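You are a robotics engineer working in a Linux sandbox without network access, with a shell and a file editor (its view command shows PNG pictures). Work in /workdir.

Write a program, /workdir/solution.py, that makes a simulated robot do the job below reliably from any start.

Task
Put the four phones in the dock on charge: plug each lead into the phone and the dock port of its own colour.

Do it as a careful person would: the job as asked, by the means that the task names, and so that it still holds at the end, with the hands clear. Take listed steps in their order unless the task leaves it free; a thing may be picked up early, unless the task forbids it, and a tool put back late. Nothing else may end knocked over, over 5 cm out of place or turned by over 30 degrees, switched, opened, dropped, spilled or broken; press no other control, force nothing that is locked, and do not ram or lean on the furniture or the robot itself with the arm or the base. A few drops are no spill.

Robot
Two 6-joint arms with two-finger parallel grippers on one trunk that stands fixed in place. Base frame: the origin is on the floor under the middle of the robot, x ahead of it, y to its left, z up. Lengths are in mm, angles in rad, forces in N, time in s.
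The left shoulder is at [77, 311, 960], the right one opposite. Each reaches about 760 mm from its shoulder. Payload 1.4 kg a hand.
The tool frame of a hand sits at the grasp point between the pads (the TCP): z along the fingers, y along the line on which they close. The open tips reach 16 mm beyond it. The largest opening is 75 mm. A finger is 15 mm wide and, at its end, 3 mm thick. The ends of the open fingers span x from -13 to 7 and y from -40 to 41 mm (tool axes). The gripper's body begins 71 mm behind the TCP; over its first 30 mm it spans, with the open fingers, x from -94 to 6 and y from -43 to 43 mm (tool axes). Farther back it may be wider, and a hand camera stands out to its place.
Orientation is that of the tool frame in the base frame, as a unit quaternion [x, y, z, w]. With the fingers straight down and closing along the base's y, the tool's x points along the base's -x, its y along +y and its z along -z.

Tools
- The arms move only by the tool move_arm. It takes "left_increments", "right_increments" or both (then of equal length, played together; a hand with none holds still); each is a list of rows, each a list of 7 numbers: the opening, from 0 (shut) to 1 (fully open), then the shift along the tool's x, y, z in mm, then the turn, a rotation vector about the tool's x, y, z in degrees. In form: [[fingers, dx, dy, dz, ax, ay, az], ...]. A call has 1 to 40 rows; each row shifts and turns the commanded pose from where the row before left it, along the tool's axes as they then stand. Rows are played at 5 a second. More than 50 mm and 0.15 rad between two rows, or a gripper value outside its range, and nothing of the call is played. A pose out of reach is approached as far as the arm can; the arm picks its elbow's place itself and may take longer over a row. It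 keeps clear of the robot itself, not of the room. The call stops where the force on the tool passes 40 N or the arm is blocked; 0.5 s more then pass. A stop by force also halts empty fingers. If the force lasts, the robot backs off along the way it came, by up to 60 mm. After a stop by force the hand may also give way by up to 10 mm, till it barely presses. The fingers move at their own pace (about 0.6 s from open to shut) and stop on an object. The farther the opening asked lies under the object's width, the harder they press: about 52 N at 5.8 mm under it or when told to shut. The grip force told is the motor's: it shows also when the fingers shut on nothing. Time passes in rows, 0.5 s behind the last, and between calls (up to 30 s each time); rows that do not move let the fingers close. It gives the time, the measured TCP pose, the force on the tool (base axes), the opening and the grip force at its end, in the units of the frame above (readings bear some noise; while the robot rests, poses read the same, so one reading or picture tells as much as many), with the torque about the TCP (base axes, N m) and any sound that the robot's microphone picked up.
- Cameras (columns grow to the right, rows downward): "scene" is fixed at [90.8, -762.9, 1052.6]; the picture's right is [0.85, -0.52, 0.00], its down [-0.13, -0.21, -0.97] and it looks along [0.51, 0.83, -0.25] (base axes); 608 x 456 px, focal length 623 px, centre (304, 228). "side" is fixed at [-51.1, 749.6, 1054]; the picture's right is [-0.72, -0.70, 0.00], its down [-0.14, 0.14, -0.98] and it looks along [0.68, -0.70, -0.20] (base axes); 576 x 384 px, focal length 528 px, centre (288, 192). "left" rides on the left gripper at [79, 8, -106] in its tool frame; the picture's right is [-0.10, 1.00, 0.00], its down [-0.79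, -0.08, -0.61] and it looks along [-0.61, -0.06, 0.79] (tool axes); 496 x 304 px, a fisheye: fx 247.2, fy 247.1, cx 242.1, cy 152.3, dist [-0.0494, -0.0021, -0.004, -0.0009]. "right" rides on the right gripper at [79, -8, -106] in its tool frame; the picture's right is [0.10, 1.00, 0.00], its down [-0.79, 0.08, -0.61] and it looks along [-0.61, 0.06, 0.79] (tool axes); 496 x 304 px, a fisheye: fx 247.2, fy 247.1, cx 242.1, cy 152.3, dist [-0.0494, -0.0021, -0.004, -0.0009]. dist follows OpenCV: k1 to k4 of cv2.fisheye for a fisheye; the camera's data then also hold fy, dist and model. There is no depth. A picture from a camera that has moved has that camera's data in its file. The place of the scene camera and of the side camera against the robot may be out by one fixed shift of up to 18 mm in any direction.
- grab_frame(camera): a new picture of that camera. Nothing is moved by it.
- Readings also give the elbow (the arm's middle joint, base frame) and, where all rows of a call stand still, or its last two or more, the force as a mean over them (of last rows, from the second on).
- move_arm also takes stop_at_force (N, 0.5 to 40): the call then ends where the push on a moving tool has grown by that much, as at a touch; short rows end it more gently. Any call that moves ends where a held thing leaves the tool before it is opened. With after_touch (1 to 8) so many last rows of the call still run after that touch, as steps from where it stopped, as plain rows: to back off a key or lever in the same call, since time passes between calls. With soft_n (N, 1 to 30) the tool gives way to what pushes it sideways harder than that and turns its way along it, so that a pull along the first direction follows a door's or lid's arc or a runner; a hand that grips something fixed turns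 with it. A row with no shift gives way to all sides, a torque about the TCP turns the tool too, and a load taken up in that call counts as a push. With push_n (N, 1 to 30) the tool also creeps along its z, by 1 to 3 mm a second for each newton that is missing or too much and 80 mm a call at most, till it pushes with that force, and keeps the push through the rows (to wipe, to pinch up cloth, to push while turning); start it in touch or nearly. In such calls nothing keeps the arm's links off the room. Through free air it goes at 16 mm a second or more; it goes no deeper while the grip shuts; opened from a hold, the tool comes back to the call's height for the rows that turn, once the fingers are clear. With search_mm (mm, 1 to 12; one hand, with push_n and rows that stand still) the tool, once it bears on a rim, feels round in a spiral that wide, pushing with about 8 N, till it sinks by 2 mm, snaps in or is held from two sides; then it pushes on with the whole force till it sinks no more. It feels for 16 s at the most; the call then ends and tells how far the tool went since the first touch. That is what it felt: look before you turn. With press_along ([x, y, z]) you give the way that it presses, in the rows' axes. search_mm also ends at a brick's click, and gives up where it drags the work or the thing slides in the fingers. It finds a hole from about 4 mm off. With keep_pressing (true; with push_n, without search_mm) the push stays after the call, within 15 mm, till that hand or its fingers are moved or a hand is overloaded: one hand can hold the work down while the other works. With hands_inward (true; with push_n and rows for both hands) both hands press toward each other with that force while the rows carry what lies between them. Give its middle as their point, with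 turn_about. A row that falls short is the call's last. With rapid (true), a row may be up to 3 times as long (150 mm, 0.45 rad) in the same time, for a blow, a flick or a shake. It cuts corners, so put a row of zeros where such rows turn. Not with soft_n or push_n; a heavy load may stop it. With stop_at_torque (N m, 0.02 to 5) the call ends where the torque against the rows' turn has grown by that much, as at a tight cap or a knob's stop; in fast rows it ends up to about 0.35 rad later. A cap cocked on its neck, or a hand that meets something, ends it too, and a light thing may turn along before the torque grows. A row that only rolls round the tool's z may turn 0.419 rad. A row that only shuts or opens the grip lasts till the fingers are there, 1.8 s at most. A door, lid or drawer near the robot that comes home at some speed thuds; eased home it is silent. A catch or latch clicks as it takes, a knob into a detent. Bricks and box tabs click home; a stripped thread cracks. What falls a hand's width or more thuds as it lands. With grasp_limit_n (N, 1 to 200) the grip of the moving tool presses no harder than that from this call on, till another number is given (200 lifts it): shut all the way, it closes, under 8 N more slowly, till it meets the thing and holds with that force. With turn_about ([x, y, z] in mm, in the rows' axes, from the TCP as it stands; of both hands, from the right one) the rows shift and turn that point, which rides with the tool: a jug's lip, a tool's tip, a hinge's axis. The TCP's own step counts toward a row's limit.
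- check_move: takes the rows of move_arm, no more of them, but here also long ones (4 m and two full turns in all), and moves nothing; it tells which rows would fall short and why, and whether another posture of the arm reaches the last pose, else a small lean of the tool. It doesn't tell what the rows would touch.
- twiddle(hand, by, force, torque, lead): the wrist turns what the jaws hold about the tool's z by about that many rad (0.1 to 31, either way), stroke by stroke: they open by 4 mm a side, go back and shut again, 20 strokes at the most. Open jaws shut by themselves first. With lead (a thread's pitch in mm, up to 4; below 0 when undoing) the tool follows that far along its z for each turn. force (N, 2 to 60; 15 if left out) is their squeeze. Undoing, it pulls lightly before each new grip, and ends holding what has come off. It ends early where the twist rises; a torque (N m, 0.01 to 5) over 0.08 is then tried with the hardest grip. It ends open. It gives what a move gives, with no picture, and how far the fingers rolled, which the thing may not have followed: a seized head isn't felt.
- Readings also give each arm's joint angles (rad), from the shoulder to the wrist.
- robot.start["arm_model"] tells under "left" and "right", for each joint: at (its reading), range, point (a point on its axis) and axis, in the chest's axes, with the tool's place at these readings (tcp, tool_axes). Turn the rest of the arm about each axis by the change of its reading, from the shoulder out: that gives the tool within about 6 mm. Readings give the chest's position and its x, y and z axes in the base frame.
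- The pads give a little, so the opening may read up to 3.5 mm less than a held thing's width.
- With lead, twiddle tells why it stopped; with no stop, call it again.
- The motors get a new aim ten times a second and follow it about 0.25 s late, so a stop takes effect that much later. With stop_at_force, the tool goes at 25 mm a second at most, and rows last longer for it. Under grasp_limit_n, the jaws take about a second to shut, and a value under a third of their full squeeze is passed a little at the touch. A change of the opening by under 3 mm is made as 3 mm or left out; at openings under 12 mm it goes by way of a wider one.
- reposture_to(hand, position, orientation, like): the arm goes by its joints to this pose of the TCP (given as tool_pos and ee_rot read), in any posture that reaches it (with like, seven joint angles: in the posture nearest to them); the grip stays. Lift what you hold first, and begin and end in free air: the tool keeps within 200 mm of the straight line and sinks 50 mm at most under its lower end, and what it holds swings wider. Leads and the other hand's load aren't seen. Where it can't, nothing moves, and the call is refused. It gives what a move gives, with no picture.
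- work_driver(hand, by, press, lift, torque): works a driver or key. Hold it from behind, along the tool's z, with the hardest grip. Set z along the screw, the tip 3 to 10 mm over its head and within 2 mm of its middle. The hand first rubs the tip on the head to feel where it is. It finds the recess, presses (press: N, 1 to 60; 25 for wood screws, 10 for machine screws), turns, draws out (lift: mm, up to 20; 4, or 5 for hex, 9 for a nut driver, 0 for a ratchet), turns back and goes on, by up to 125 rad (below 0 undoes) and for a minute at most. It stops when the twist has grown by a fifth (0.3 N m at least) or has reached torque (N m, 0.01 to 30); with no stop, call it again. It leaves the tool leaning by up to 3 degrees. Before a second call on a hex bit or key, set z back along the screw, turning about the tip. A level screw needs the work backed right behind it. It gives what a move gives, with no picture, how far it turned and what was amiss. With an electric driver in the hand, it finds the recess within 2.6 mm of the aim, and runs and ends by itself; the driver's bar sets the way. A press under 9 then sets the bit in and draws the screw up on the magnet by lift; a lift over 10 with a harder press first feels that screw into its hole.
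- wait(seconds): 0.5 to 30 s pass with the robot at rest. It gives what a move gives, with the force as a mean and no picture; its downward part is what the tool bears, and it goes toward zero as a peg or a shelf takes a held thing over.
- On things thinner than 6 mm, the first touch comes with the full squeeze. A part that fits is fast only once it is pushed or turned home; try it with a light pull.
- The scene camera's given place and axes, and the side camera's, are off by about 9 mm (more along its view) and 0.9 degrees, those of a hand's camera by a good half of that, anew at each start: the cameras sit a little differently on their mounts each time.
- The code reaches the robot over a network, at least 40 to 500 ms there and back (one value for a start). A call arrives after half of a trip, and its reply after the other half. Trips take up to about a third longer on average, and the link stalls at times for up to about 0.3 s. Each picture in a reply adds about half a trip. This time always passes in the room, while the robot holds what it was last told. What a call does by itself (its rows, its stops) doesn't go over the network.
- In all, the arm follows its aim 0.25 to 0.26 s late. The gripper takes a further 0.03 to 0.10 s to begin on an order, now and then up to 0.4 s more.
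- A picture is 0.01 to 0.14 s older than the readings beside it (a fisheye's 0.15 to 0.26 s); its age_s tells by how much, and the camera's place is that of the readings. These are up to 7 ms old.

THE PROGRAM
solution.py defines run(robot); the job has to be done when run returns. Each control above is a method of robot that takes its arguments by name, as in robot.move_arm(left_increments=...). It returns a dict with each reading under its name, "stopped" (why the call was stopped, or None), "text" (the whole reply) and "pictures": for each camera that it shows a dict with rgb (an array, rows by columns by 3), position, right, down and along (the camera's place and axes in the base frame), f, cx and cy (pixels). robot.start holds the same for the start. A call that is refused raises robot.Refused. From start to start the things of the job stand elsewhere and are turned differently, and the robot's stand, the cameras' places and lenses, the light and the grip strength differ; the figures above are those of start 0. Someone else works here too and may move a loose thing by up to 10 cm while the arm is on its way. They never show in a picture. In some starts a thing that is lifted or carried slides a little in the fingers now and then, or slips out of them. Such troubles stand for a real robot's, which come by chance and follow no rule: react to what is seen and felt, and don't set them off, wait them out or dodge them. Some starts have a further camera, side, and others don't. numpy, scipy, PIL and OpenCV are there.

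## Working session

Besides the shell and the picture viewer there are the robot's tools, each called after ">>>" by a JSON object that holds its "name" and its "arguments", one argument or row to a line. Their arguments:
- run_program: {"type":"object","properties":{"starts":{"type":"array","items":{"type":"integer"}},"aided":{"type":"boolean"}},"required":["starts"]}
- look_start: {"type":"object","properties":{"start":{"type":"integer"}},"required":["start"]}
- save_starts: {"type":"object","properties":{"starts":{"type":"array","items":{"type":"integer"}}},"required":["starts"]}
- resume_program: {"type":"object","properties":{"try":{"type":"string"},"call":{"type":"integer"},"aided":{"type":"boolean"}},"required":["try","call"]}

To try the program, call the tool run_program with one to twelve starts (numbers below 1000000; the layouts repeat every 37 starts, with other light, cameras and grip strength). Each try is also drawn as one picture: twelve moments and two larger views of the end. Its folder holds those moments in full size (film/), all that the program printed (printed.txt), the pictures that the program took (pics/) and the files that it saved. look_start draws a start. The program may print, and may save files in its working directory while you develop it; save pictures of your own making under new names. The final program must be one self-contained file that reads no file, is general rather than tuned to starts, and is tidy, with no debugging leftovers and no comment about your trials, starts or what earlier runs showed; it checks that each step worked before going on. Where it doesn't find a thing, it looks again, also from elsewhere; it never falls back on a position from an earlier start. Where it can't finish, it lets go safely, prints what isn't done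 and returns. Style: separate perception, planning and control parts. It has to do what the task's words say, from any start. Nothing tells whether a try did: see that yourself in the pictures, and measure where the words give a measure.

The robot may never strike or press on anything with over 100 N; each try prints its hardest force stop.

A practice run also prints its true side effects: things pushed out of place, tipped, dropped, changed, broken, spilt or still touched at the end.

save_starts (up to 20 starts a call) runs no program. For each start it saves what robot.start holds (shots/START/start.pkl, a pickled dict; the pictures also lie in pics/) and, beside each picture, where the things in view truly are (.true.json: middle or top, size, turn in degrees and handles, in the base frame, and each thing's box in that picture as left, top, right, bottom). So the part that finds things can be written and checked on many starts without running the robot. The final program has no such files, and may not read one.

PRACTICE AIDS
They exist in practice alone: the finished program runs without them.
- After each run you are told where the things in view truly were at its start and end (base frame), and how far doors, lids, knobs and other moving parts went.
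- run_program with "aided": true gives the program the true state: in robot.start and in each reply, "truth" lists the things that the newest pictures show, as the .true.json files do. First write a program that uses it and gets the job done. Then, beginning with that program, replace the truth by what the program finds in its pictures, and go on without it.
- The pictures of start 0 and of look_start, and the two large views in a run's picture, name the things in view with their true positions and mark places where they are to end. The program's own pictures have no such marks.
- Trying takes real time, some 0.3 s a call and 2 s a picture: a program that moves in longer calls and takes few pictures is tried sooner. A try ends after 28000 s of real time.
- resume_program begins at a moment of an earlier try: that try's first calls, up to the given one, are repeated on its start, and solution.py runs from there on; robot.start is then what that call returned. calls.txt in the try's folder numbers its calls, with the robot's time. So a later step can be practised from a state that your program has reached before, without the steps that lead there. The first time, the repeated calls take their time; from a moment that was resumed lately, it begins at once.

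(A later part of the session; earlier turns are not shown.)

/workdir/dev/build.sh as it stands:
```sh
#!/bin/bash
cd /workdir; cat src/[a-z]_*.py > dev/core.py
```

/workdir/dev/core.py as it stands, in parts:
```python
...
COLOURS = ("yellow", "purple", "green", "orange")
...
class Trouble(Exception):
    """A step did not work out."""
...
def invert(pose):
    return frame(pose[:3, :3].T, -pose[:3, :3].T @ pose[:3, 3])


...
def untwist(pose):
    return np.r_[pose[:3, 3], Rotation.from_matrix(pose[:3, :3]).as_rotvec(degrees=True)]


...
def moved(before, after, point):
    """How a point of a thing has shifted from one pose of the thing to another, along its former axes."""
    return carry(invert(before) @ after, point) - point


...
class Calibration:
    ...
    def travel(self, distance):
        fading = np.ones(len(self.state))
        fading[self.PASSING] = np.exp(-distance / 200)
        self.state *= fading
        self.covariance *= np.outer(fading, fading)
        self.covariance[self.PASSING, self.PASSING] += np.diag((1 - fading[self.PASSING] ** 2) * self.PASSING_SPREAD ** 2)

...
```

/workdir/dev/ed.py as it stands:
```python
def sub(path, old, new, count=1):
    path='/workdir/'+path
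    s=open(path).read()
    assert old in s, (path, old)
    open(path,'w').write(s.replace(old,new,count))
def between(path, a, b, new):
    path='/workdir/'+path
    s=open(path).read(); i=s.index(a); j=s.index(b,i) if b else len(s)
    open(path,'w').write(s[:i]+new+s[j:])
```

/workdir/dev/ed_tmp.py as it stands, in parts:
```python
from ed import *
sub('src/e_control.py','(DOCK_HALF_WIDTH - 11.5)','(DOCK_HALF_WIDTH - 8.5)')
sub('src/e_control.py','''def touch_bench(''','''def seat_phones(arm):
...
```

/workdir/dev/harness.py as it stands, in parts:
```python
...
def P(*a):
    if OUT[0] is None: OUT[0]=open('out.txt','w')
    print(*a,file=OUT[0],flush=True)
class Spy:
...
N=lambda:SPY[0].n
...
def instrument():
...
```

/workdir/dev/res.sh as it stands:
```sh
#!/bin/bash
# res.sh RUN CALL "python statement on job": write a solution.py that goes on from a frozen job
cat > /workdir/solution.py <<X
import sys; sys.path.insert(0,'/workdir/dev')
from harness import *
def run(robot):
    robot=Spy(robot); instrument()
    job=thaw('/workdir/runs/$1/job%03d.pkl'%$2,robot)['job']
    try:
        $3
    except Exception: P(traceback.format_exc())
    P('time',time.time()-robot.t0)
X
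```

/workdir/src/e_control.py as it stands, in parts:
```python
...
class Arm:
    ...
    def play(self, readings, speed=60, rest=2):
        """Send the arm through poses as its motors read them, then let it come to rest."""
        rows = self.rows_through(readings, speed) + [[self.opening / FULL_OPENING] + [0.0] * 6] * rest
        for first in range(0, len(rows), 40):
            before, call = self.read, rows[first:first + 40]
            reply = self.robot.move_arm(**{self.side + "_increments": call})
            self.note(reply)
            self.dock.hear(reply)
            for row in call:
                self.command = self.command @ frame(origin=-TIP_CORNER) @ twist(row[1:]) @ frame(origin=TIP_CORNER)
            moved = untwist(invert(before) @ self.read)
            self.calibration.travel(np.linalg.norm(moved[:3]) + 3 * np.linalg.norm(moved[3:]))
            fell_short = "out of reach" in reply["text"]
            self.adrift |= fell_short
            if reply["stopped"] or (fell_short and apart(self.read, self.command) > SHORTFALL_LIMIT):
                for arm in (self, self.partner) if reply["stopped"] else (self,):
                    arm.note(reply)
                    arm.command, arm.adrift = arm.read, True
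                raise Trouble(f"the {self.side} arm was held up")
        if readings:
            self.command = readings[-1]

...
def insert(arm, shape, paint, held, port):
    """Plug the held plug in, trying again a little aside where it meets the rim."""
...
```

```bash
cd /workdir && cat src/c_model.py; cat dev/harness.py; cat dev/stub_main.py; cat dev/sum.sh dev/lay.sh dev/show.sh
```

```text
# ======================================================================================
# Models of an arm and of the dock
# ======================================================================================

class Chain:
    """An arm's kinematics as its motors read them: joint angles to hand pose in the base frame."""

    JOINTS = [0, 1, 3, 4, 5, 6]
    STIFFNESS = np.array([280.0, 300.0, 300.0, 15.0, 11.0, 10.0]) * 1000  # N mm / rad

    def __init__(self, start, side):
        model = start["arm_model"][side]
        chest = np.array(start["chest position"])
        self.rest = np.array(model["at"])[self.JOINTS]
        self.limits = np.array(model["range"])[self.JOINTS]
        self.points = np.array(model["point"])[self.JOINTS] + chest
        self.axes = unit(np.array(model["axis"])[self.JOINTS])
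        self.hand = frame(rotation_of(model["tool_axes"]), model["tcp"] + chest) @ frame(origin=TIP_CORNER)

    def forward(self, angles):
        """The hand pose and its Jacobian."""
        pose, points, axes = np.eye(4), [], []
        for point, axis, angle in zip(self.points, self.axes, angles - self.rest):
            points.append(carry(pose, point))
            axes.append(pose[:3, :3] @ axis)
            turn = cv2.Rodrigues(axis * angle)[0]
            pose = pose @ frame(turn, point - turn @ point)
        pose = pose @ self.hand
        return pose, np.c_[np.cross(axes, pose[:3, 3] - points), axes].T

    def inverse(self, target, angles, offsets=0.0):
        """The joint angles for a hand pose, found from angles near them, and by how much they miss it."""
        lever = np.repeat([1.0, 200.0], 3)
        for _ in range(30):
            pose, jacobian = self.forward(angles + offsets)
            turn = cv2.Rodrigues(target[:3, :3] @ pose[:3, :3].T)[0].ravel()
            miss = np.r_[target[:3, 3] - pose[:3, 3], turn] * lever
            if np.linalg.norm(miss) < 0.003:
                break
            jacobian *= lever[:, None]
            step = np.linalg.solve(jacobian.T @ jacobian + 4 * np.eye(6), jacobian.T @ miss)
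            angles = np.clip(angles + step * min(1.0, 0.4 / np.abs(step).max()), *self.limits.T)
        return angles, np.linalg.norm(miss)


class Calibration:
    """Where the hand truly is against the dock, given the joint readings: a Kalman filter.

    Its state is the dock's place and yaw in the base frame, the offsets of the joints, the
    offset of the hand, and a passing offset of the hand that fades as the arm moves on.
    """

    DOCK, JOINTS, HAND, PASSING = slice(0, 4), slice(4, 10), slice(10, 16), slice(16, 22)
    PASSING_SPREAD = np.repeat([1.5, 0.6], 3)

    def __init__(self, chain, dock):
        self.chain = chain
        self.state = np.r_[dock[:3, 3], heading(dock), np.zeros(18)]
        spread = np.r_[30, 30, 10, 8, 1.5, 1.5, 1.5, 4, 4, 4, 3, 3, 3, 1, 1, 1, self.PASSING_SPREAD]
        self.covariance = np.diag(spread ** 2.0)

    @property
    def dock(self):
        return level(*self.state[self.DOCK])

    def hand(self, angles, state=None):
        state = self.state if state is None else state
        arm = self.chain.forward(angles + np.radians(state[self.JOINTS]))[0]
        return invert(level(*state[self.DOCK])) @ arm @ twist(state[self.HAND] + state[self.PASSING])

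    def angles(self, hand, near):
        """The readings at which the hand has this pose, and by how much they miss it."""
        target = self.dock @ hand @ invert(twist(self.state[self.HAND] + self.state[self.PASSING]))
        return self.chain.inverse(target, near, np.radians(self.state[self.JOINTS]))

    def slopes(self, angles):
        back = invert(self.hand(angles))
        return np.stack([untwist(back @ self.hand(angles, self.state + 0.01 * step)) / 0.01
                         for step in np.eye(len(self.state))], axis=1)

    def doubt(self, angles):
        """The covariance of the hand's pose, in its own axes."""
        slopes = self.slopes(angles)
        return slopes @ self.covariance @ slopes.T

    def travel(self, distance):
        fading = np.ones(len(self.state))
        fading[self.PASSING] = np.exp(-distance / 200)
        self.state *= fading
        self.covariance *= np.outer(fading, fading)
        self.covariance[self.PASSING, self.PASSING] += np.diag((1 - fading[self.PASSING] ** 2) * self.PASSING_SPREAD ** 2)

    def loosen(self, play):
        """Allow for the hand to have given way by about this much, unseen by the motors."""
        self.covariance[self.PASSING, self.PASSING] += np.diag(np.repeat([play, play / 3], 3) ** 2)

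    def loosen_dock(self, play):
        """Allow for the dock to have slid by about this much."""
        self.covariance[self.DOCK, self.DOCK] += np.diag([play, play, 0, play / 3]) ** 2

    def absorb(self, angles, hand, information):
        """Take in a measured pose of the hand, with the information in it (in the hand's axes)."""
        before = self.state.copy()
        for _ in range(2):
            slopes = self.slopes(angles)
            surprise = untwist(invert(self.hand(angles)) @ hand) + slopes @ (self.state - before)
            shared = self.covariance @ slopes.T
            gain = shared @ np.linalg.solve(np.eye(6) + information @ slopes @ shared, information)
            self.state = before + gain @ surprise
        self.covariance -= gain @ shared.T
        self.covariance = (self.covariance + self.covariance.T) / 2


class Dock:
    """What both arms know of the dock: its slots' colours, the ports that may hold a plug, and
    those whose plug has been pressed home."""

    def __init__(self):
        self.paints = None
        self.occupied, self.latched = set(), set()
        self.snaps, self.popped = 0, False

    def hear(self, reply):
        """A plug snaps when it goes home and pops when it is pulled out."""
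        words = re.findall("[a-z]+", reply["text"])
        self.snaps += "snap" in words
        if "pop" in words:
            self.latched.clear()
            self.popped = True

    def plug_boxes(self, cord=10, but=None):
        """The room that the plugged plugs take, with so much of their cords."""
        boxes = []
        for slot, shape in self.occupied - {but}:
            port, half = port_pose(slot, shape)[:3, 3], np.array([0, shape.width, shape.height]) / 2
            boxes.append((port - half - (shape.length + cord) * X_AXIS, port + half))
        return boxes

    def boxes(self):
        return DOCK_BOXES + self.plug_boxes()


"""dev only: wraps the robot and the program's steps to log them"""
import sys,pickle,time,traceback,functools
sys.path.insert(0,'/workdir/dev')
import core
from core import *
np.set_printoptions(precision=1,suppress=True,linewidth=220)
OUT=[None]; SPY=[None]; KEEP=[True]
def P(*a):
    if OUT[0] is None: OUT[0]=open('out.txt','w')
    print(*a,file=OUT[0],flush=True)
class Spy:
    def __init__(s,robot):
        s.robot=robot; s.start=robot.start; s.Refused=robot.Refused; s.n=0; s.T={}; s.last=robot.start; s.upd(robot.start); s.t0=time.time(); s.pics=0; SPY[0]=s
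    def upd(s,r):
        for t in r.get('truth',[]): s.T[t['name']]=t
    def __getattr__(s,name):
        f=getattr(s.robot,name)
        def g(**k):
            r=f(**k); s.n+=1; s.upd(r)
            if 'left_tool_pos' in r: s.last=r
            if r.get('stopped') or 'out of reach' in r['text'] and name=='move_arm': P('   !!',s.n,r.get('stopped'),[l for l in r['text'].split('\n') if 'reach' in l])
            if name=='check_move' and 'fall short' in r['text']: P('      check',s.n,r['text'][:160].replace('\n',' '))
            if True:
                for l in r['text'].split('\n'):
                    if 'sound' in l or 'heard' in l: P('      ',s.n,l[:120])
            return r
        return g
    def show(s,name):
        t=s.T.get(name); d=s.T.get('charging dock')
        if not t or not d: return None
        D=level(*d['centre'][:2],720,d['yaw']+90)@level(-72,0,0)
        return carry(invert(D),t['centre']).round(0),round((t.get('yaw',0)-d['yaw']+180)%360-180),t.get('tilt')
def dump(name,obj):
    pickle.dump(obj,open(name+'.pkl','wb'))
def keep(arm,picture,tag,**more):
    dump('%03d_%s'%(arm.robot.n,tag),dict(data=picture.data,hand=arm.hand,mount=arm.mount,width=arm.width,read=arm.read,angles=arm.angles,truth=dict(arm.robot.T),dock=arm.calibration.dock,paints=arm.dock.paints,occupied=[(s,h.name) for s,h in arm.dock.occupied],load=arm.load,doubt=arm.calibration.doubt(arm.angles),**more))
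_init=Picture.__init__
def init(self,data): _init(self,data); self.data=data
Picture.__init__=init
def pose6(T): return np.r_[T[:3,3],Rotation.from_matrix(T[:3,:3]).as_euler('ZYX',degrees=True)]
def hand6(H): return np.r_[H[:3,3],Rotation.from_matrix(H[:3,:3]@np.diag([-1,1,-1])).as_euler('ZYX',degrees=True)]
def freeze(name,job,**more):
    arms=[job.left,job.right]; r=arms[0].robot
    for a in arms: a.robot=None
    tried,job.tried=job.tried,[]
    dump(name,dict(job=job,n=r.n,**more))
    job.tried=tried
    for a in arms: a.robot=r
    P('frozen',name,'at call',r.n)
def thaw(path,spy):
    d=pickle.load(open(path,'rb')); j=d['job']
    for a in (j.left,j.right): a.robot=spy; a.adrift=getattr(a,'adrift',False); a.posture=spy.start[a.side+'_joint angles']
    j.plugged,j.dock.occupied,j.dock.latched=({(s,WIDE if sh==WIDE else SLIM) for s,sh in S} for S in (j.plugged,j.dock.occupied,j.dock.latched))
    if not hasattr(j,'takers'): j.takers={(s,h):j.own_arm(s) for s in range(4) for h in (WIDE,SLIM)}
    j.takers={(s,WIDE if h==WIDE else SLIM):a for (s,h),a in j.takers.items()}
    j.tried=[]; j.combs=0; j.dock.popped=False
    spy.n=d['n']; return d
def wrap(owner,name,after=None,before=None):
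    if not hasattr(owner,name): return
    f=getattr(owner,name)
    @functools.wraps(f)
    def g(*a,**k):
        if before: before(*a,**k)
        try: r=f(*a,**k)
        except Trouble as e:
            if not getattr(e,'told',0): P(SPY[0].n,'TROUBLE in',name,e); e.told=1
            raise
        if after: after(r,*a,**k)
        return r
    setattr(owner,name,g)
N=lambda:SPY[0].n
def lead_truth(paint): return {sh.name:SPY[0].show(f'{sh.name} {COLOURS[paint]} plug') for sh in (WIDE,SLIM)}
CTX={}
def instrument():
    look=Arm.look
    def look2(a,*x,**k):
        H=a.hand; p=look(a,*x,**k); CTX['jump']=untwist(invert(H)@a.hand)
        if KEEP[0]: keep(a,p,a.side,sighted=a.sighting is not None)
        CTX['sight']=a.sighting and (a.sighting.inliers,round(float(a.sighting.share),2))
        if np.abs(CTX['jump']).max()>4 or a.sighting is None: P('     look',N(),a.side,hand6(a.hand).round(0),CTX['jump'],CTX['sight'])
        return p
    Arm.look=look2
    fp=core.fit_plug
    def fp2(*a,**k):
        r=fp(*a,**k); CTX.setdefault('fits',[]).append(r); return r
    core.fit_plug=fp2
    def clear(*a,**k): CTX['fits']=[]
    def shares(): s=[round(float(f.share),2) for f,_ in CTX['fits']]; return s if len(s)<5 else (s[0],max(s))
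    wrap(core,'locate_dock',lambda r,a:P(N(),'located',a.side,a.calibration.state[:10],untwist(invert(a.given_mount)@a.mount)[:3]))
    wrap(core,'find_plugs',lambda r,p,c,b,paint,sh:P('  ',N(),'plugs',COLOURS[paint],[(l.shape.name,pose6(l.pose)[:4].round(0),round(float(l.quality),2),round(l.distance)) for l in r]))
    def told(r,nm,pl,f):
        if r is None or r.way: P('  ',N(),'plan',nm,pl.shape.name,'fussy' if f else '',*([None] if r is None else [hand6(r.hand).round(0),r.opening,hand6(r.way[-1]).round(0)]))
        else: P('  ',N(),'grip',hand6(r.hand).round(0),r.opening)
    wrap(core,'plan_grip',lambda r,a,pl,o,f:told(r,'grip',pl,f))
    wrap(core,'plan_shift',lambda r,a,t,pl,o,f:told(r,'shift',pl,f))
    wrap(core,'plan_draw',lambda r,a,t,pl,o,f,k:told(r,k,pl,f))
    wrap(core,'plan_comb',lambda r,a,s,h:P('  ',N(),'plan comb',r and [hand6(w).round(0) for w in r]))
    wrap(core,'rake',lambda r,a,w:P(N(),'raked',hand6(a.hand),a.force))
    def tk(r,j):
        t=''.join(a.side[0] for a in j.takers.values())
        if t!=CTX.get('tk'): P(N(),'takers',t)
        CTX['tk']=t
    wrap(Job,'share_out_ports',tk)
    wrap(BenchMap,'lies_over',lambda r,b,pl,p:r and P('  ',N(),'lies over',COLOURS[pl.paint],pl.shape.name))
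    wrap(core,'plan_lift',lambda r,a,pl:told(r,'lift',pl,False))
    wrap(core,'run_under_dock',lambda r,p:P(N(),'under dock',np.array(r)))
    wrap(core,'lift_dock',lambda r,a,d:P(N(),'lifted dock',round(d),*([SPY[0].T['charging dock']['centre']] if SPY[0].T else [])))
    wrap(Job,'take_lead_off',None,lambda j,*a:freeze('job%03d'%N(),j))
    wrap(core,'plan_room',lambda r,*a:P(N(),'room',r))
    wrap(core,'push_dock',lambda r,a,*d:P(N(),'pushed dock',*([SPY[0].T['charging dock']['centre']] if SPY[0].T else [])))
    wrap(core,'touch_bench',lambda r,a,h:P('  ',N(),'touch',hand6(a.hand),'aim',hand6(h)[:2],a.force))
    wrap(core,'pick_up',lambda r,a,g:P(N(),'picked',g.plug.shape.name,'w',a.width,untwist(invert(flat(g.plug.pose,g.plug.shape.height/2))@g.hand@r)[[0,2,4]],shares()),clear)
    def tipinfo(a,shape,held,aim): return pose6(invert(aim)@a.hand@held@level(shape.tip,0,0))
    def tr(a,shape,aim):
        slot=int(np.argmin([abs(port_pose(k,shape)[1,3]-aim[1,3]) for k in range(4)]))
        return [SPY[0].show(f'{shape.name} {COLOURS[a.dock.paints[slot]]} plug')] if SPY[0].T else []
    wrap(core,'find_held_plug',lambda r,p,m,shape,paint,held:P('  ',N(),'in hand',None if r is None else untwist(invert(held)@r)[[0,2,4]],*([SPY[0].show(f'{shape.name} {COLOURS[paint]} plug')] if SPY[0].T else [])))
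    wrap(core,'plan_carry',lambda r,a,shape,held,*x:P('  ',N(),'carry',[pose6(h@held)[:3].round(0) for h in r]))
    wrap(core,'hold_dock',lambda r,a,y:P(N(),'hold',hand6(a.hand),a.force))
    wrap(core,'line_up',lambda r,a,shape,held,aim:P('  ',N(),'lined up',tipinfo(a,shape,held,aim),CTX['sight'],a.force,*tr(a,shape,aim)))
    def prepush(a,shape,held,aim,pu): CTX['push']=(shape,held,aim)
    def pushed(r,a,shape,held,aim,pu): CTX['push']=None; P('  ',N(),'pushed',r,a.force,*tr(a,shape,aim))
    wrap(core,'push_in',pushed,prepush)
    def looked(r,a,*x,**k):
        if CTX.get('push'):
            shape,held,aim=CTX['push']; P('      ',N(),'tip',tipinfo(a,shape,held,aim),'F',a.force,*tr(a,shape,aim))
    wrap(Arm,'look',looked)
    for n in ('insert','examine_plug','grasp_in_port','check_hold','sight_dock','close_on'): wrap(core,n)
    wrap(core,'put_down',lambda r,a,way:P(N(),'put down',hand6(way[-1])))
    wrap(core,'pinch_cord',lambda r,a,g:P(N(),'pinched',a.width))
    def settled(r,a,*x,**k):
        if CTX.get('push'):
            shape,held,aim=CTX['push']; P('      ',N(),'tip~',tipinfo(a,shape,held,aim)[:3],'F',a.force)
    wrap(Arm,'settle',settled)
    wrap(core,'find_seated_plug',lambda r,p,c,shape,paint,port:P(N(),'seated',shape.name,COLOURS[paint],r and round(r,1),shares(),*([lead_truth(paint)] if SPY[0].T else [])),clear)
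    wrap(Job,'approach_lead'); wrap(Job,'recover',None,lambda j:(P('-- recover'),CTX.update(push=None)))
    wrap(Job,'connect',None,lambda j,slot,*a,**k:j.loose(slot) and (P('== connect',slot,'t',round(time.time()-SPY[0].t0)),freeze('job%03d'%N(),j)))
    wrap(Job,'advance',None,lambda j,*a,**k:freeze('job%03d'%N(),j))
    wrap(Job,'finish',lambda r,j:P('FINISHED',len(j.plugged),'calls',N(),'clock',SPY[0].last['clock']))
import sys; sys.path.insert(0,'/workdir/dev')
from harness import *
def run(robot):
    robot=Spy(robot); instrument()
    try: core.run(robot)
    except Exception: P(traceback.format_exc())
    P('time',time.time()-robot.t0)
#!/bin/bash
# sum.sh PREFIX: one line a run
for d in /workdir/runs/$1*; do f=$d/out.txt; [ -f $f ] || continue
echo "$(basename $d) $(grep FINISHED $f | cut -c1-60) picks $(grep -c '^[0-9]* picked' $f) shifts $(grep -c 'put down' $f) pushF $(grep -c 'pushed False' $f) $(grep -c Traceback $f | sed 's/^0$//')"
grep "TROUBLE" $f | sed 's/TROUBLE in //' | cut -c1-90 | head -${N:-8} | sed 's/^/      /'; done
#!/bin/bash
for d in /workdir/runs/$1*; do echo == $(basename $d); grep -E "carry|seated|TROUBLE|under dock|pushed dock|lifted|plan (shift|pull|hook|lift|comb)|FINI|Trace" $d/out.txt | grep -v "None$" | sed -E "s/array\(//g; s/\)//g; s/\. +/ /g; s/\.,/,/g; s/\.\]/]/g; s/ +/ /g; s/\[ /[/g; s/'//g" | awk '/carry/{n=gsub(/\[ ?-?[0-9]/,"&"); c=$1" carry "n" "$3$4$5; next} /seated/{k=$3$4; if(k in s) next; s[k]=1; if($4 in t){print c, $3,$4,$5; next}; t[$4]=1; sub(/\([0-9., ]*\{/,""); print c, $0; next} {print}' | cut -c1-130; done
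#!/bin/bash
# show.sh RUN [from] [to] [exclude regex]
grep -vE "${4:-look|frozen|check|tip|sound|heard}" /workdir/runs/$1/out.txt | awk -v a=${2:-0} -v b=${3:-99999} '{if ($1+0>0) n=$1+0; if (n>=a && n<=b) print}' | sed -E "s/array\(//g; s/\. +/ /g; s/\.,/,/g; s/\.\]/]/g; s/ +/ /g; s/\[ /[/g; s/'//g; s/\]\)/]/g" | cut -c1-${W:-190}
```

```bash
cd /workdir && python3 - <<'E'
import sys; sys.path.insert(0,'/workdir/dev')
from ed import *
sub('src/e_control.py','''            moved = untwist(invert(before) @ self.read)
            self.calibration.travel(np.linalg.norm(moved[:3]) + 3 * np.linalg.norm(moved[3:]))''','''            went = untwist(invert(before) @ self.read)
            self.calibration.travel(np.linalg.norm(went[:3]) + 3 * np.linalg.norm(went[3:]))''')
E
bash dev/build.sh; bash dev/res.sh 076_start140 534 "job.connect(2)"; cat solution.py
```

```text
import sys; sys.path.insert(0,'/workdir/dev')
from harness import *
def run(robot):
    robot=Spy(robot); instrument()
    job=thaw('/workdir/runs/076_start140/job%03d.pkl'%534,robot)['job']
    try:
        job.connect(2)
    except Exception: P(traceback.format_exc())
    P('time',time.time()-robot.t0)
```

>>> {"name": "resume_program", "arguments": {
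  "try": "076_start140",
  "call": 534,
  "aided": true
}}

```text
start 140: the program ran to its end; ended at 843 s after 122 calls; force stops 0; side effects: none; picture: runs/077_start140/film.png
truly, at the start (base frame, mm): yellow lead middle [379.0, 390.0, 722.0]; wide yellow plug middle [466.0, 406.0, 724.0], turned -94.0 degrees; slim yellow plug middle [463.0, 364.0, 724.0], turned -94.0 degrees; purple lead middle [432.0, 286.0, 722.0]; wide purple plug middle [515.0, 313.0, 724.0], turned -86.0 degrees; slim purple plug middle [519.0, 272.0, 724.0], turned -86.0 degrees; green lead middle [351.0, -195.0, 722.0]; wide green plug middle [436.0, -170.0, 724.0], turned -88.0 degrees; slim green plug middle [438.0, -212.0, 724.0], turned -88.0 degrees; orange lead middle [309.0, -321.0, 722.0]; wide orange plug middle [389.0, -286.0, 724.0], turned -80.0 degrees; slim orange plug middle [397.0, -327.0, 724.0], turned -80.0 degrees; yellow phone middle [422.0, 175.0, 771.0], turned -93.0 degrees; orange phone middle [410.0, -70.0, 771.0], turned -93.0 degrees; green phone middle [414.0, 12.0, 771.0], turned -93.0 degrees; purple phone middle [418.0, 94.0, 771.0], turned -93.0 degrees
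truly, at the end (base frame, mm): yellow lead middle [282.0, 199.0, 737.0]; wide yellow plug middle [365.0, 221.0, 742.0], turned -93.0 degrees; slim yellow plug middle [362.0, 179.0, 771.0], turned -93.0 degrees; purple lead middle [278.0, 118.0, 736.0]; wide purple plug middle [360.0, 139.0, 742.0], turned -93.0 degrees; slim purple plug middle [358.0, 99.0, 771.0], turned -93.0 degrees; green lead middle [273.0, -3.0, 741.0]; wide green plug middle [350.0, -25.0, 742.0], turned -93.0 degrees; slim green plug middle [353.0, 15.0, 771.0], turned -93.0 degrees; orange lead middle [309.0, -321.0, 722.0]; wide orange plug middle [389.0, -286.0, 724.0], turned -80.0 degrees; slim orange plug middle [397.0, -327.0, 724.0], turned -80.0 degrees; green phone middle [435.0, 10.0, 771.0], turned -93.0 degrees; purple phone middle [440.0, 94.0, 771.0], turned -94.0 degrees; charging dock middle [440.0, 52.0, 748.0], turned -93.0 degrees; orange phone middle [430.0, -70.0, 771.0], turned -93.0 degrees
truly, parts that move: curing lamp key slides from 0 (shut) to 2 (open) mm: -0 at the start, -0 to -0 on the way, -0 at the end
```

```bash
cd /workdir && bash dev/show.sh 077_start140 0 9999 | head -60; cp dev/stub_main.py solution.py
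```

```text
== connect 2 t 0
534 takers llllrrrr
 539 plugs green [(wide, [95, -222, 4, 7], 0.89, 302), (slim, [99, -264, 4, 7], 0.96, 297)]
 540 grip [73 -224 0 7 -30 0] 25.0
 542 plugs green [(slim, [98, -263, 4, 3], 0.59, 171), (wide, [96, -220, 3, 6], 0.82, 172)]
 549 touch [70.9 -222.9 0 6.8 -29.7 -0.5] aim [71.4 -222.6] [-4 -2 9.1]
551 picked wide w 14.7 [0.7 -0.8 -0.5] (0.89, 0.89)
 554 carry [[96, -220, 130], [-5, -261, 318], [-5, -261, 294], [-17, -202, 260], [-29, -138, 205], [-39, -89, 130], [-18, -123, 72], [-18, -123, 22]]
564 hold [66.3 82.8 50 0.1 -9.4 0.3] [2.2 -0.6 25.6]
 565 in hand [-0.1 -0.2 0 ] ([-34, -124, 22], 0, 90)
 576 lined up [-1.4 -0.1 0.7 -0 -0.3 -0.2] (88, 1.0) [0.7 -1.4 1.1] ([-24, -82, 22], 0, 90)
 589 pushed True [-0.1 -0.7 5.2] ([-14, -82, 22], 0, 90)
601 seated wide green -0.1 (0.75, 0.75) {wide: ([-14, -82, 22], 0, 90), slim: ([-29, -269, 4], -51, 90)}
 604 plugs green [(slim, [-19, -280, 4, -50], 0.96, 315)]
 605 grip [-31 -266 0 -50 -30 0] 27.0
 607 plugs green [(slim, [-18, -280, 3, -51], 0.86, 169)]
 615 touch [-31.8 -264.2 0.3 -50.7 -30.2 -0.2] aim [-31.7 -263.7] [-1.1 -0.3 6.6]
617 picked slim w 11.7 [0.9 -1.1 0.2] (0.97, 1.0)
 619 carry [[-18, -280, 72], [-21, -41, 72], [-21, -41, 33]]
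627 hold [68.1 165.9 51.3 0.1 -9.5 0.5] [-0.5 0.1 24.1]
 628 in hand [-0.1 -0.1 0 ] ([-36, -44, 33], -1, 90)
 633 lined up [-2.6 -0.2 0.1 -0 0 0.1] (148, 0.85) [-1.5 -1.9 1.1] ([-23, -41, 51], -1, 89)
 644 pushed True [-4.1 -2.3 6.4] ([-13, -42, 51], 0, 90)
656 seated slim green 0.1 (0.95, 0.95) {wide: ([-14, -82, 22], 0, 90), slim: ([-13, -42, 51], 0, 90)}
time 120.26578950881958
```

```bash
cd /workdir && cat > dev/stub_fault.py <<'E'
import sys; sys.path.insert(0,'/workdir/dev')
from harness import *
def run(robot):
    robot=Spy(robot); instrument()
    real=core.insert; done=set()
    def ins(arm,shape,paint,held,port):
        if paint not in done:
            done.add(paint); P(N(),'TROUBLE injected',shape.name,COLOURS[paint]); raise Trouble('injected')
        return real(arm,shape,paint,held,port)
    core.insert=ins
    try: core.run(robot)
    except Exception: P(traceback.format_exc())
    P('time',time.time()-robot.t0)
E
cp dev/stub_fault.py solution.py
```

```text
(no output)
```

>>> {"name": "run_program", "arguments": {
  "starts": [177,183,184,190],
  "aided": true
}}

```text
start 177: the program ran to its end; ended at 4264 s after 2748 calls; force stops 0; side effects: none; picture: runs/078_start177/film.png
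truly, at the start (base frame, mm): yellow lead middle [379.0, 390.0, 722.0]; wide yellow plug middle [466.0, 406.0, 724.0], turned -94.0 degrees; slim yellow plug middle [463.0, 364.0, 724.0], turned -94.0 degrees; purple lead middle [432.0, 286.0, 722.0]; wide purple plug middle [516.0, 313.0, 724.0], turned -86.0 degrees; slim purple plug middle [519.0, 271.0, 724.0], turned -86.0 degrees; green lead middle [351.0, -195.0, 722.0]; wide green plug middle [436.0, -171.0, 724.0], turned -88.0 degrees; slim green plug middle [438.0, -213.0, 724.0], turned -88.0 degrees; orange lead middle [309.0, -321.0, 722.0]; wide orange plug middle [389.0, -286.0, 724.0], turned -80.0 degrees; slim orange plug middle [397.0, -327.0, 724.0], turned -80.0 degrees; orange phone middle [410.0, -70.0, 771.0], turned -93.0 degrees; green phone middle [414.0, 11.0, 771.0], turned -93.0 degrees; charging dock middle [419.0, 52.0, 748.0], turned -93.0 degrees; purple phone middle [418.0, 93.0, 771.0], turned -93.0 degrees
truly, at the end (base frame, mm): yellow lead middle [291.0, 199.0, 738.0]; wide yellow plug middle [374.0, 221.0, 742.0], turned -94.0 degrees; slim yellow plug middle [371.0, 180.0, 771.0], turned -94.0 degrees; purple lead middle [286.0, 117.0, 737.0]; wide purple plug middle [368.0, 139.0, 742.0], turned -94.0 degrees; slim purple plug middle [366.0, 98.0, 771.0], turned -93.0 degrees; green lead middle [280.0, -6.0, 741.0]; wide green plug middle [357.0, -24.0, 742.0], turned -96.0 degrees; slim green plug middle [360.0, 16.0, 771.0], turned -92.0 degrees; orange lead middle [272.0, -250.0, 724.0]; wide orange plug middle [338.0, -161.0, 728.0], turned -36.0 degrees; slim orange plug middle [352.0, -318.0, 724.0], turned -108.0 degrees; curing lamp key middle [595.0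, 340.0, 784.0], slid to -0.0 (shut 0.0, open 2.0); ultraviolet curing lamp middle [595.0, 380.0, 752.0], turned -90.0 degrees; yellow phone middle [454.0, 174.0, 771.0], turned -94.0 degrees; green circuit board middle [575.0, 230.0, 721.0], turned 85.0 degrees
truly, parts that move: curing lamp key slides from 0 (shut) to 2 (open) mm: -0 at the start, -0 to -0 on the way, -0 at the end
Setback: the left camera did not find the dock.
Setback: injected.
Setback: injected.
Setback: injected.
Setback: injected.
Setback: the plug has tipped in the fingers.
Setback: the plug has tipped in the fingers.
Setback: the plug has tipped in the fingers.
Setback: the plug has tipped in the fingers.
Setback: the plug has tipped in the fingers.
Setback: the plug has tipped in the fingers.
Setback: the plug has tipped in the fingers.
Setback: the plug has tipped in the fingers.
Setback: the plug has tipped in the fingers.
Setback: the plug would not go in.
Setback: the plug has tipped in the fingers.
Setback: the plug would not go in.
Setback: the plug has tipped in the fingers.
Setback: the plug has tipped in the fingers.
Setback: the plug has tipped in the fingers.
Setback: the plug has tipped in the fingers.
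Setback: the plug has tipped in the fingers.
Not done: the wide plug of the orange lead is not in its port.
Not done: the slim plug of the orange lead is not in its port.

start 183: the program ran to its end; ended at 1786 s after 1109 calls; force stops 0; side effects: none; picture: runs/078_start183/film.png
truly, at the start (base frame, mm): yellow lead middle [400.0, 428.0, 722.0]; wide yellow plug middle [469.0, 483.0, 724.0], turned -65.0 degrees; slim yellow plug middle [486.0, 445.0, 724.0], turned -65.0 degrees; purple lead middle [383.0, 358.0, 722.0]; wide purple plug middle [468.0, 379.0, 724.0], turned -89.0 degrees; slim purple plug middle [469.0, 337.0, 724.0], turned -89.0 degrees; green lead middle [413.0, -140.0, 722.0]; wide green plug middle [496.0, -109.0, 724.0], turned -83.0 degrees; slim green plug middle [501.0, -150.0, 724.0], turned -83.0 degrees; orange lead middle [359.0, -198.0, 722.0]; wide orange plug middle [447.0, -196.0, 724.0], turned -103.0 degrees; slim orange plug middle [438.0, -237.0, 724.0], turned -103.0 degrees; yellow phone middle [463.0, 229.0, 771.0], turned -93.0 degrees; purple phone middle [459.0, 147.0, 771.0], turned -93.0 degrees; orange phone middle [450.0, -16.0, 771.0], turned -93.0 degrees; green phone middle [455.0, 65.0, 771.0], turned -93.0 degrees
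truly, at the end (base frame, mm): yellow lead middle [303.0, 251.0, 735.0]; wide yellow plug middle [384.0, 275.0, 742.0], turned -93.0 degrees; slim yellow plug middle [382.0, 234.0, 771.0], turned -93.0 degrees; purple lead middle [300.0, 174.0, 731.0]; wide purple plug middle [380.0, 193.0, 742.0], turned -93.0 degrees; slim purple plug middle [377.0, 152.0, 771.0], turned -91.0 degrees; green lead middle [295.0, 51.0, 736.0]; wide green plug middle [371.0, 29.0, 742.0], turned -94.0 degrees; slim green plug middle [373.0, 70.0, 771.0], turned -93.0 degrees; orange lead middle [291.0, -30.0, 736.0]; wide orange plug middle [366.0, -53.0, 742.0], turned -93.0 degrees; slim orange plug middle [369.0, -13.0, 771.0], turned -93.0 degrees; yellow phone middle [464.0, 229.0, 771.0], turned -93.0 degrees; curing lamp key middle [645.0, 390.0, 784.0], slid to -0.0 (shut 0.0, open 2.0); ultraviolet curing lamp middle [645.0, 430.0, 752.0], turned -90.0 degrees; purple phone middle [460.0, 148.0, 771.0], turned -93.0 degrees
truly, parts that move: curing lamp key slides from 0 (shut) to 2 (open) mm: -0 at the start, -0 to -0 on the way, -0 at the end
Setback: injected.
Setback: injected.
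Setback: injected.
Setback: injected.
Setback: the plug has tipped in the fingers.
Setback: the plug has tipped in the fingers.

start 184: the program ran to its end; ended at 4979 s after 2827 calls; force stops 0; side effects: none; picture: runs/078_start184/film.png
truly, at the start (base frame, mm): yellow lead middle [399.0, 353.0, 722.0]; wide yellow plug middle [464.0, 413.0, 724.0], turned -61.0 degrees; slim yellow plug middle [484.0, 376.0, 724.0], turned -61.0 degrees; purple lead middle [478.0, 300.0, 722.0]; wide purple plug middle [560.0, 332.0, 724.0], turned -83.0 degrees; slim purple plug middle [566.0, 290.0, 724.0], turned -83.0 degrees; green lead middle [534.0, -157.0, 722.0]; wide green plug middle [622.0, -150.0, 724.0], turned -99.0 degrees; slim green plug middle [616.0, -191.0, 724.0], turned -99.0 degrees; orange lead middle [469.0, -165.0, 723.0]; wide orange plug middle [556.0, -153.0, 725.0], turned -95.0 degrees; slim orange plug middle [552.0, -195.0, 724.0], turned -95.0 degrees; yellow phone middle [467.0, 198.0, 771.0], turned -89.0 degrees; purple phone middle [468.0, 116.0, 771.0], turned -89.0 degrees; green phone middle [469.0, 34.0, 771.0], turned -89.0 degrees; charging dock middle [472.0, 75.0, 748.0], turned -89.0 degrees
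truly, at the end (base frame, mm): yellow lead middle [307.0, 205.0, 734.0]; wide yellow plug middle [385.0, 237.0, 742.0], turned -89.0 degrees; slim yellow plug middle [386.0, 196.0, 771.0], turned -89.0 degrees; purple lead middle [309.0, 128.0, 730.0]; wide purple plug middle [386.0, 156.0, 742.0], turned -90.0 degrees; slim purple plug middle [387.0, 115.0, 771.0], turned -87.0 degrees; green lead middle [367.0, -9.0, 737.0]; wide green plug middle [390.0, -9.0, 742.0], turned -87.0 degrees; slim green plug middle [389.0, 32.0, 771.0], turned -90.0 degrees; orange lead middle [351.0, -116.0, 736.0]; wide orange plug middle [349.0, -175.0, 729.0], turned -105.0 degrees; slim orange plug middle [391.0, -50.0, 771.0], turned -89.0 degrees; yellow phone middle [468.0, 198.0, 771.0], turned -89.0 degrees; curing lamp key middle [645.0, 340.0, 784.0], slid to -0.0 (shut 0.0, open 2.0); ultraviolet curing lamp middle [645.0, 380.0, 752.0], turned -90.0 degrees; microfibre cloth middle [646.0, -277.0, 723.0], its own corners [[715.0, -344.0, 723.0], [711.0, -214.0, 725.0], [581.0, -213.0, 723.0], [585.0, -342.0, 723.0]], 100% lying open
truly, parts that move: curing lamp key slides from 0 (shut) to 2 (open) mm: -0 at the start, -0 to -0 on the way, -0 at the end; new phone battery pull tab turns from -9 (shut) to 180 (open) degrees: -9 at the start, -9 to -9 on the way, -9 at the end
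Setback: injected.
Setback: injected.
Setback: injected.
Setback: the plug has tipped in the fingers.
Setback: the plug has tipped in the fingers.
Setback: the plug has tipped in the fingers.
Setback: injected.
Setback: the plug has tipped in the fingers.
Setback: the plug has tipped in the fingers.
Setback: the plug has tipped in the fingers.
Setback: the plug has tipped in the fingers.
Setback: the plug has tipped in the fingers.
Setback: the plug has tipped in the fingers.
Setback: the plug has tipped in the fingers.
Setback: the plug has tipped in the fingers.
Setback: the plug has tipped in the fingers.
Setback: the plug has tipped in the fingers.
Setback: the plug has tipped in the fingers.
Setback: the plug has tipped in the fingers.
Setback: the plug has tipped in the fingers.
Setback: the plug has tipped in the fingers.
Setback: the plug has tipped in the fingers.
Setback: the plug has tipped in the fingers.
Setback: the wide plug measured 9.3 mm between the fingers.
Setback: the wide plug measured 9.3 mm between the fingers.
Not done: the wide plug of the orange lead is not in its port.

start 190: the program ran to its end; ended at 4393 s after 2571 calls; force stops 1, the hardest at 40 N; side effects: none; picture: runs/078_start190/film.png
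truly, at the start (base frame, mm): yellow lead middle [327.0, 364.0, 722.0]; wide yellow plug middle [392.0, 424.0, 724.0], turned -61.0 degrees; slim yellow plug middle [413.0, 387.0, 724.0], turned -61.0 degrees; purple lead middle [479.0, 288.0, 722.0]; wide purple plug middle [565.0, 308.0, 724.0], turned -91.0 degrees; slim purple plug middle [564.0, 266.0, 724.0], turned -91.0 degrees; green lead middle [543.0, -187.0, 723.0]; wide green plug middle [622.0, -152.0, 724.0], turned -77.0 degrees; slim green plug middle [632.0, -193.0, 724.0], turned -77.0 degrees; orange lead middle [464.0, -200.0, 722.0]; wide orange plug middle [550.0, -178.0, 724.0], turned -90.0 degrees; slim orange plug middle [550.0, -220.0, 724.0], turned -89.0 degrees
truly, at the end (base frame, mm): yellow lead middle [320.0, 342.0, 723.0]; wide yellow plug middle [412.0, 353.0, 724.0], turned -101.0 degrees; slim yellow plug middle [378.0, 267.0, 727.0], turned -140.0 degrees; purple lead middle [333.0, 107.0, 736.0]; wide purple plug middle [414.0, 136.0, 742.0], turned -91.0 degrees; slim purple plug middle [411.0, 94.0, 771.0], turned -89.0 degrees; green lead middle [334.0, -7.0, 740.0]; wide green plug middle [412.0, -28.0, 742.0], turned -93.0 degrees; slim green plug middle [412.0, 13.0, 771.0], turned -89.0 degrees; orange lead middle [328.0, -91.0, 741.0]; wide orange plug middle [409.0, -108.0, 742.0], turned -98.0 degrees; slim orange plug middle [405.0, -71.0, 771.0], turned -90.0 degrees; yellow phone middle [497.0, 176.0, 771.0], turned -91.0 degrees; curing lamp key middle [645.0, 340.0, 784.0], slid to -0.0 (shut 0.0, open 2.0); ultraviolet curing lamp middle [645.0, 380.0, 752.0], turned -90.0 degrees; microfibre cloth middle [646.0, -277.0, 723.0], its own corners [[715.0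, -344.0, 723.0], [711.0, -214.0, 725.0], [581.0, -213.0, 723.0], [585.0, -342.0, 723.0]], 100% lying open
truly, parts that move: curing lamp key slides from 0 (shut) to 2 (open) mm: -0 at the start, -0 to -0 on the way, -0 at the end; new phone battery pull tab turns from -9 (shut) to 180 (open) degrees: -9 at the start, -9 to -9 on the way, -9 at the end
Setback: injected.
Setback: injected.
Setback: the plug has tipped in the fingers.
Setback: the plug has tipped in the fingers.
Setback: the plug has tipped in the fingers.
Setback: the plug has tipped in the fingers.
Setback: the plug has tipped in the fingers.
Setback: injected.
Setback: injected.
Setback: the left arm was held up.
Setback: the plug has tipped in the fingers.
Setback: the plug has tipped in the fingers.
Setback: the plug would not go in.
Setback: the plug has tipped in the fingers.
Setback: the plug has tipped in the fingers.
Setback: the plug has tipped in the fingers.
Setback: the plug has tipped in the fingers.
Setback: the plug has tipped in the fingers.
Setback: the plug has tipped in the fingers.
Setback: the plug has tipped in the fingers.
Setback: the plug has tipped in the fingers.
Setback: the plug has tipped in the fingers.
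Not done: the wide plug of the yellow lead is not in its port.
Not done: the slim plug of the yellow lead is not in its port.
```

```bash
cd /workdir; for r in 177 183; do echo == $r; bash dev/show.sh 078_start$r 0 9999 "look|frozen|check|tip |tip~|sound|heard|plugs|hold|lined|touch|carry|plan .* None|recover|seated|takers" | head -70; done
```

```text
== 177
23 located left [342.7 59.8 715.8 -2.4 0.1 0.4 0.5 0.4 1.3 0 ] [-1.5 0.7 1.2]
43 located right [342 52.5 718.5 -3.4 -0.1 0.5 0 1.3 0.5 -2 ] [1.9 -2 5.1]
51 under dock [-22.8 61.7]
59 under dock [-39.6 88.4]
93 room 30
123 pushed dock [448.0, 52.0, 748.0]
195 TROUBLE in locate_dock the left camera did not find the dock
274 TROUBLE in locate_dock the left camera did not find the dock
313 room 30
357 located left [371.7 60.8 715.9 -3.4 0.1 0.6 0.1 0.8 1.2 0.2] [-1.4 0.7 1.1]
377 located right [371.5 54.6 719.9 -5 -0.2 0.3 0.1 1.4 0.4 -1.4] [1.6 -2 5.1]
== connect 1 t 206
 383 grip [122 225 0 5 -24 -0] 22.0
405 picked slim w 11.8 [-0.4 -1 0 ] (1.0, 1.0)
417 TROUBLE injected slim purple
428 put down [-60 59.6 0 -90 -24 -0.1]
428 TROUBLE in advance injected
 455 grip [-64 60 0 -62 -30 0] 27.0
465 picked slim w 11.8 [-1.5 -1 0 ] (0.91, 0.91)
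 478 in hand [-0.1 -0.7 3.3] ([-33, 43, 33], -1, 85)
 495 pushed True [-4.6 2.6 7.7] ([-14, 40, 51], 0, 89)
 511 grip [-35 217 0 55 -30 0] 30.0
521 picked wide w 15.0 [0.7 -1.2 0.5] (1.0, 1.0)
 533 in hand [0.1 0.2 0 ] ([-37, 126, 21], -1, 87)
 561 pushed True [-5.7 3.2 11.5] ([-14, 82, 22], 0, 89)
== connect 0 t 402
 577 grip [58 313 0 2 -30 0] 27.0
589 picked slim w 11.8 [-1.1 -1 0 ] (0.71, 0.71)
601 TROUBLE injected slim yellow
614 put down [-50 170.9 0 -90 -30 0 ]
614 TROUBLE in advance injected
 641 grip [-53 168 0 -59 -30 0] 27.0
655 picked slim w 11.8 [1.9 -1 0 ] (0.91, 0.91)
 668 in hand [-0.3 -0.6 0 ] ([-34, 123, 33], -1, 86)
 684 pushed True [-5.9 2.6 10.7] ([-14, 122, 52], 0, 87)
 700 grip [-24 285 0 48 -30 0] 30.0
710 picked wide w 14.7 [-0.8 -0.9 -0.1] (0.94, 0.94)
 722 in hand [-0.3 -0.7 0 ] ([-39, 207, 23], 0, 90)
 747 pushed True [-6.7 2.1 7.4] ([-14, 163, 22], 0, 90)
== connect 2 t 611
 765 grip [72 -226 0 9 -30 0] 30.0
 768 grip [69 -223 0 7 -30 -0] 25.0
781 picked wide w 14.7 [-0.1 -1.1 0.4] (0.83, 0.83)
794 TROUBLE injected wide green
805 put down [-60 -103.9 0 90 -30.4 -0 ]
805 TROUBLE in advance injected
 823 grip [-61 -100 0 77 -30 0] 30.0
842 picked wide w 14.7 [-0.2 -1.1 0.2] (0.8, 0.86)
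 856 in hand [0.1 -0 0.6] ([-37, -123, 23], 0, 85)
 877 pushed True [-3.6 0.5 6.6] ([-13, -83, 23], 0, 87)
 893 grip [-36 -269 0 -53 -30 0] 27.0
903 picked slim w 11.8 [-0.5 -1.2 0.6] (0.88, 0.88)
 913 in hand [0 0.1 0 ] ([-31, -44, 33], 0, 93)
 933 pushed True [-1.9 0.6 2.5] ([-13, -41, 50], 0, 93)
== connect 3 t 811
 949 grip [35 -347 0 10 -30 -0] 30.0
960 picked wide w 14.7 [0.8 -1 0.1] (0.97, 0.97)
974 TROUBLE injected wide orange
985 put down [-44.1 -186 0 105 -30.1 0.1]
985 TROUBLE in advance injected
 1012 grip [-49 -181 0 75 -30 0] 30.0
1025 picked wide w 14.7 [-1.5 -1.2 0.5] (0.86, 0.86)
 1040 in hand [-2.8 -8.9 24.5] ([-33, -207, 23], 1, 86)
1040 TROUBLE in examine_plug the plug has tipped in the fingers
1052 put down [-44.7 -183.8 0 104.7 -30.5 0.6]
 1079 grip [-51 -180 0 73 -30 0] 30.0
1092 picked wide w 15.0 [1.9 -1.2 0.5] (0.83, 0.83)
 1108 in hand [-2 -7.1 24.5] ([-29, -207, 23], 0, 81)
1108 TROUBLE in examine_plug the plug has tipped in the fingers
1121 put down [-43.8 -187 0 104.7 -30.5 0.5]
== 183
20 located left [400.1 111.7 716.5 -3.2 -0 -0.2 0.3 -3.5 0.1 0.1] [-4.6 2.7 13.8]
40 located right [382.6 116.8 717.8 -3.2 -0.2 0.6 0.1 0.5 -2.5 0.5] [-0.9 -3.9 8.8]
48 under dock [-40 2.4]
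56 under dock [-30.5 108.1]
66 room 0
== connect 1 t 46
 70 grip [64 231 0 -0 -30 0] 27.0
80 picked slim w 11.8 [0.6 -1 -0 ] (0.91, 0.91)
93 TROUBLE injected slim purple
104 put down [-60 60.6 0 -90 -30 0 ]
104 TROUBLE in advance injected
 122 grip [-63 60 0 -59 -30 0] 27.0
133 picked slim w 11.8 [1.1 -1.1 0.4] (0.91, 0.91)
 146 in hand [-0.1 -0.2 0 ] ([-34, 42, 34], -1, 84)
 171 pushed True [-2.3 0.9 5.2] ([-13, 42, 53], 0, 84)
 190 plan shift wide fussy [-8 263 0 74 -18 -0] 25.0 [-15 236 0 55 -18 -0]
207 picked wide w 14.8 [-0 -1 -0.1] (0.15, 0.28)
216 put down [-14.5 236.3 0 55 -18 -0 ]
 222 grip [-30 220 0 48 -30 -0] 30.0
242 picked wide w 14.9 [-0.7 -1.1 0.2] (0.74, 1.0)
 252 in hand [0 0.1 0 ] ([-39, 125, 23], 0, 91)
 271 pushed True [-1.7 -1.5 3.9] ([-13, 83, 22], 0, 91)
== connect 0 t 263
 287 grip [75 335 0 26 -30 0] 27.0
298 picked slim w 11.8 [-0.3 -1 -0 ] (0.82, 0.82)
311 TROUBLE injected slim yellow
323 put down [-50 171.7 0 -90.1 -30 0.1]
323 TROUBLE in advance injected
 350 grip [-52 171 0 -55 -30 -0] 27.0
363 picked slim w 11.8 [-0 -1.1 0.4] (0.91, 0.91)
 375 in hand [-0.1 -0.3 0 ] ([-34, 125, 33], 0, 87)
 390 pushed True [-4.4 1.3 13.8] ([-13, 124, 52], 0, 87)
 406 grip [-31 283 0 49 -30 0] 30.0
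416 picked wide w 14.8 [-0 -1 0.1] (0.89, 0.89)
 427 in hand [-0.3 -0.6 0 ] ([-37, 207, 23], 1, 90)
 448 pushed True [-2 0.6 5.2] ([-13, 165, 22], 0, 90)
== connect 2 t 471
 469 plan shift wide fussy [114 -214 2 6 -30 10] 25.0 [114 -229 2 6 -30 10]
485 picked wide w 15.1 [-0.3 -0.9 -0.3] (0.71, 0.71)
493 put down [113.6 -229 2.4 6.5 -29.6 10.4]
 499 grip [115 -230 0 11 -30 0] 30.0
511 picked wide w 14.8 [2 -1 0.1] (0.77, 0.86)
524 TROUBLE injected wide green
537 put down [-60 -106 0 90 -30.1 -0.1]
537 TROUBLE in advance injected
 555 grip [-63 -105 0 71 -30 0] 30.0
566 picked wide w 14.6 [0.2 -1 0 ] (0.94, 0.97)
 579 in hand [-0.2 -0.4 0 ] ([-38, -125, 22], 0, 89)
 597 pushed True [-3.4 -3 4.7] ([-13, -82, 23], 0, 88)
 616 plan shift slim fussy [-19 -295 0 -53 -18 0] 22.0 [-34 -250 -0 -53 -18 -0]
626 picked slim w 11.8 [-1.3 -1 -0.1] (0.82, 0.82)
634 put down [-33.8 -249.8 -0 -53.3 -18 -0 ]
 643 plan shift slim fussy [-37 -254 0 -53 -18 0] 22.0 [-52 -239 0 -53 -18 -0]
653 picked slim w 11.8 [0.9 -1 0.1] (1.0, 1.0)
662 put down [-52.5 -238.5 0 -53.3 -18 -0 ]
 668 grip [-53 -240 0 -52 -30 -0] 27.0
679 picked slim w 11.9 [1.7 -1.2 0.5] (1.0, 1.0)
 690 in hand [0.5 1.2 0 ] ([-35, -43, 33], -2, 92)
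 724 pushed True [0.9 1.8 2.8] ([-13, -41, 50], 0, 93)
== connect 3 t 727
 740 grip [70 -300 0 -9 -30 0] 30.0
750 picked wide w 14.6 [1.1 -1 -0.1] (0.94, 0.94)
764 TROUBLE injected wide orange
777 put down [-44 -186.3 0 105 -29.9 -0 ]
777 TROUBLE in advance injected
 804 grip [-48 -181 0 73 -30 -0] 30.0
815 picked wide w 14.6 [1.8 -0.8 -0.4] (0.83, 0.83)
 828 in hand [-2.4 -8 25.5] ([-37, -207, 23], 0, 82)
828 TROUBLE in examine_plug the plug has tipped in the fingers
839 put down [-43.8 -187 0 104.8 -29.6 0.3]
```

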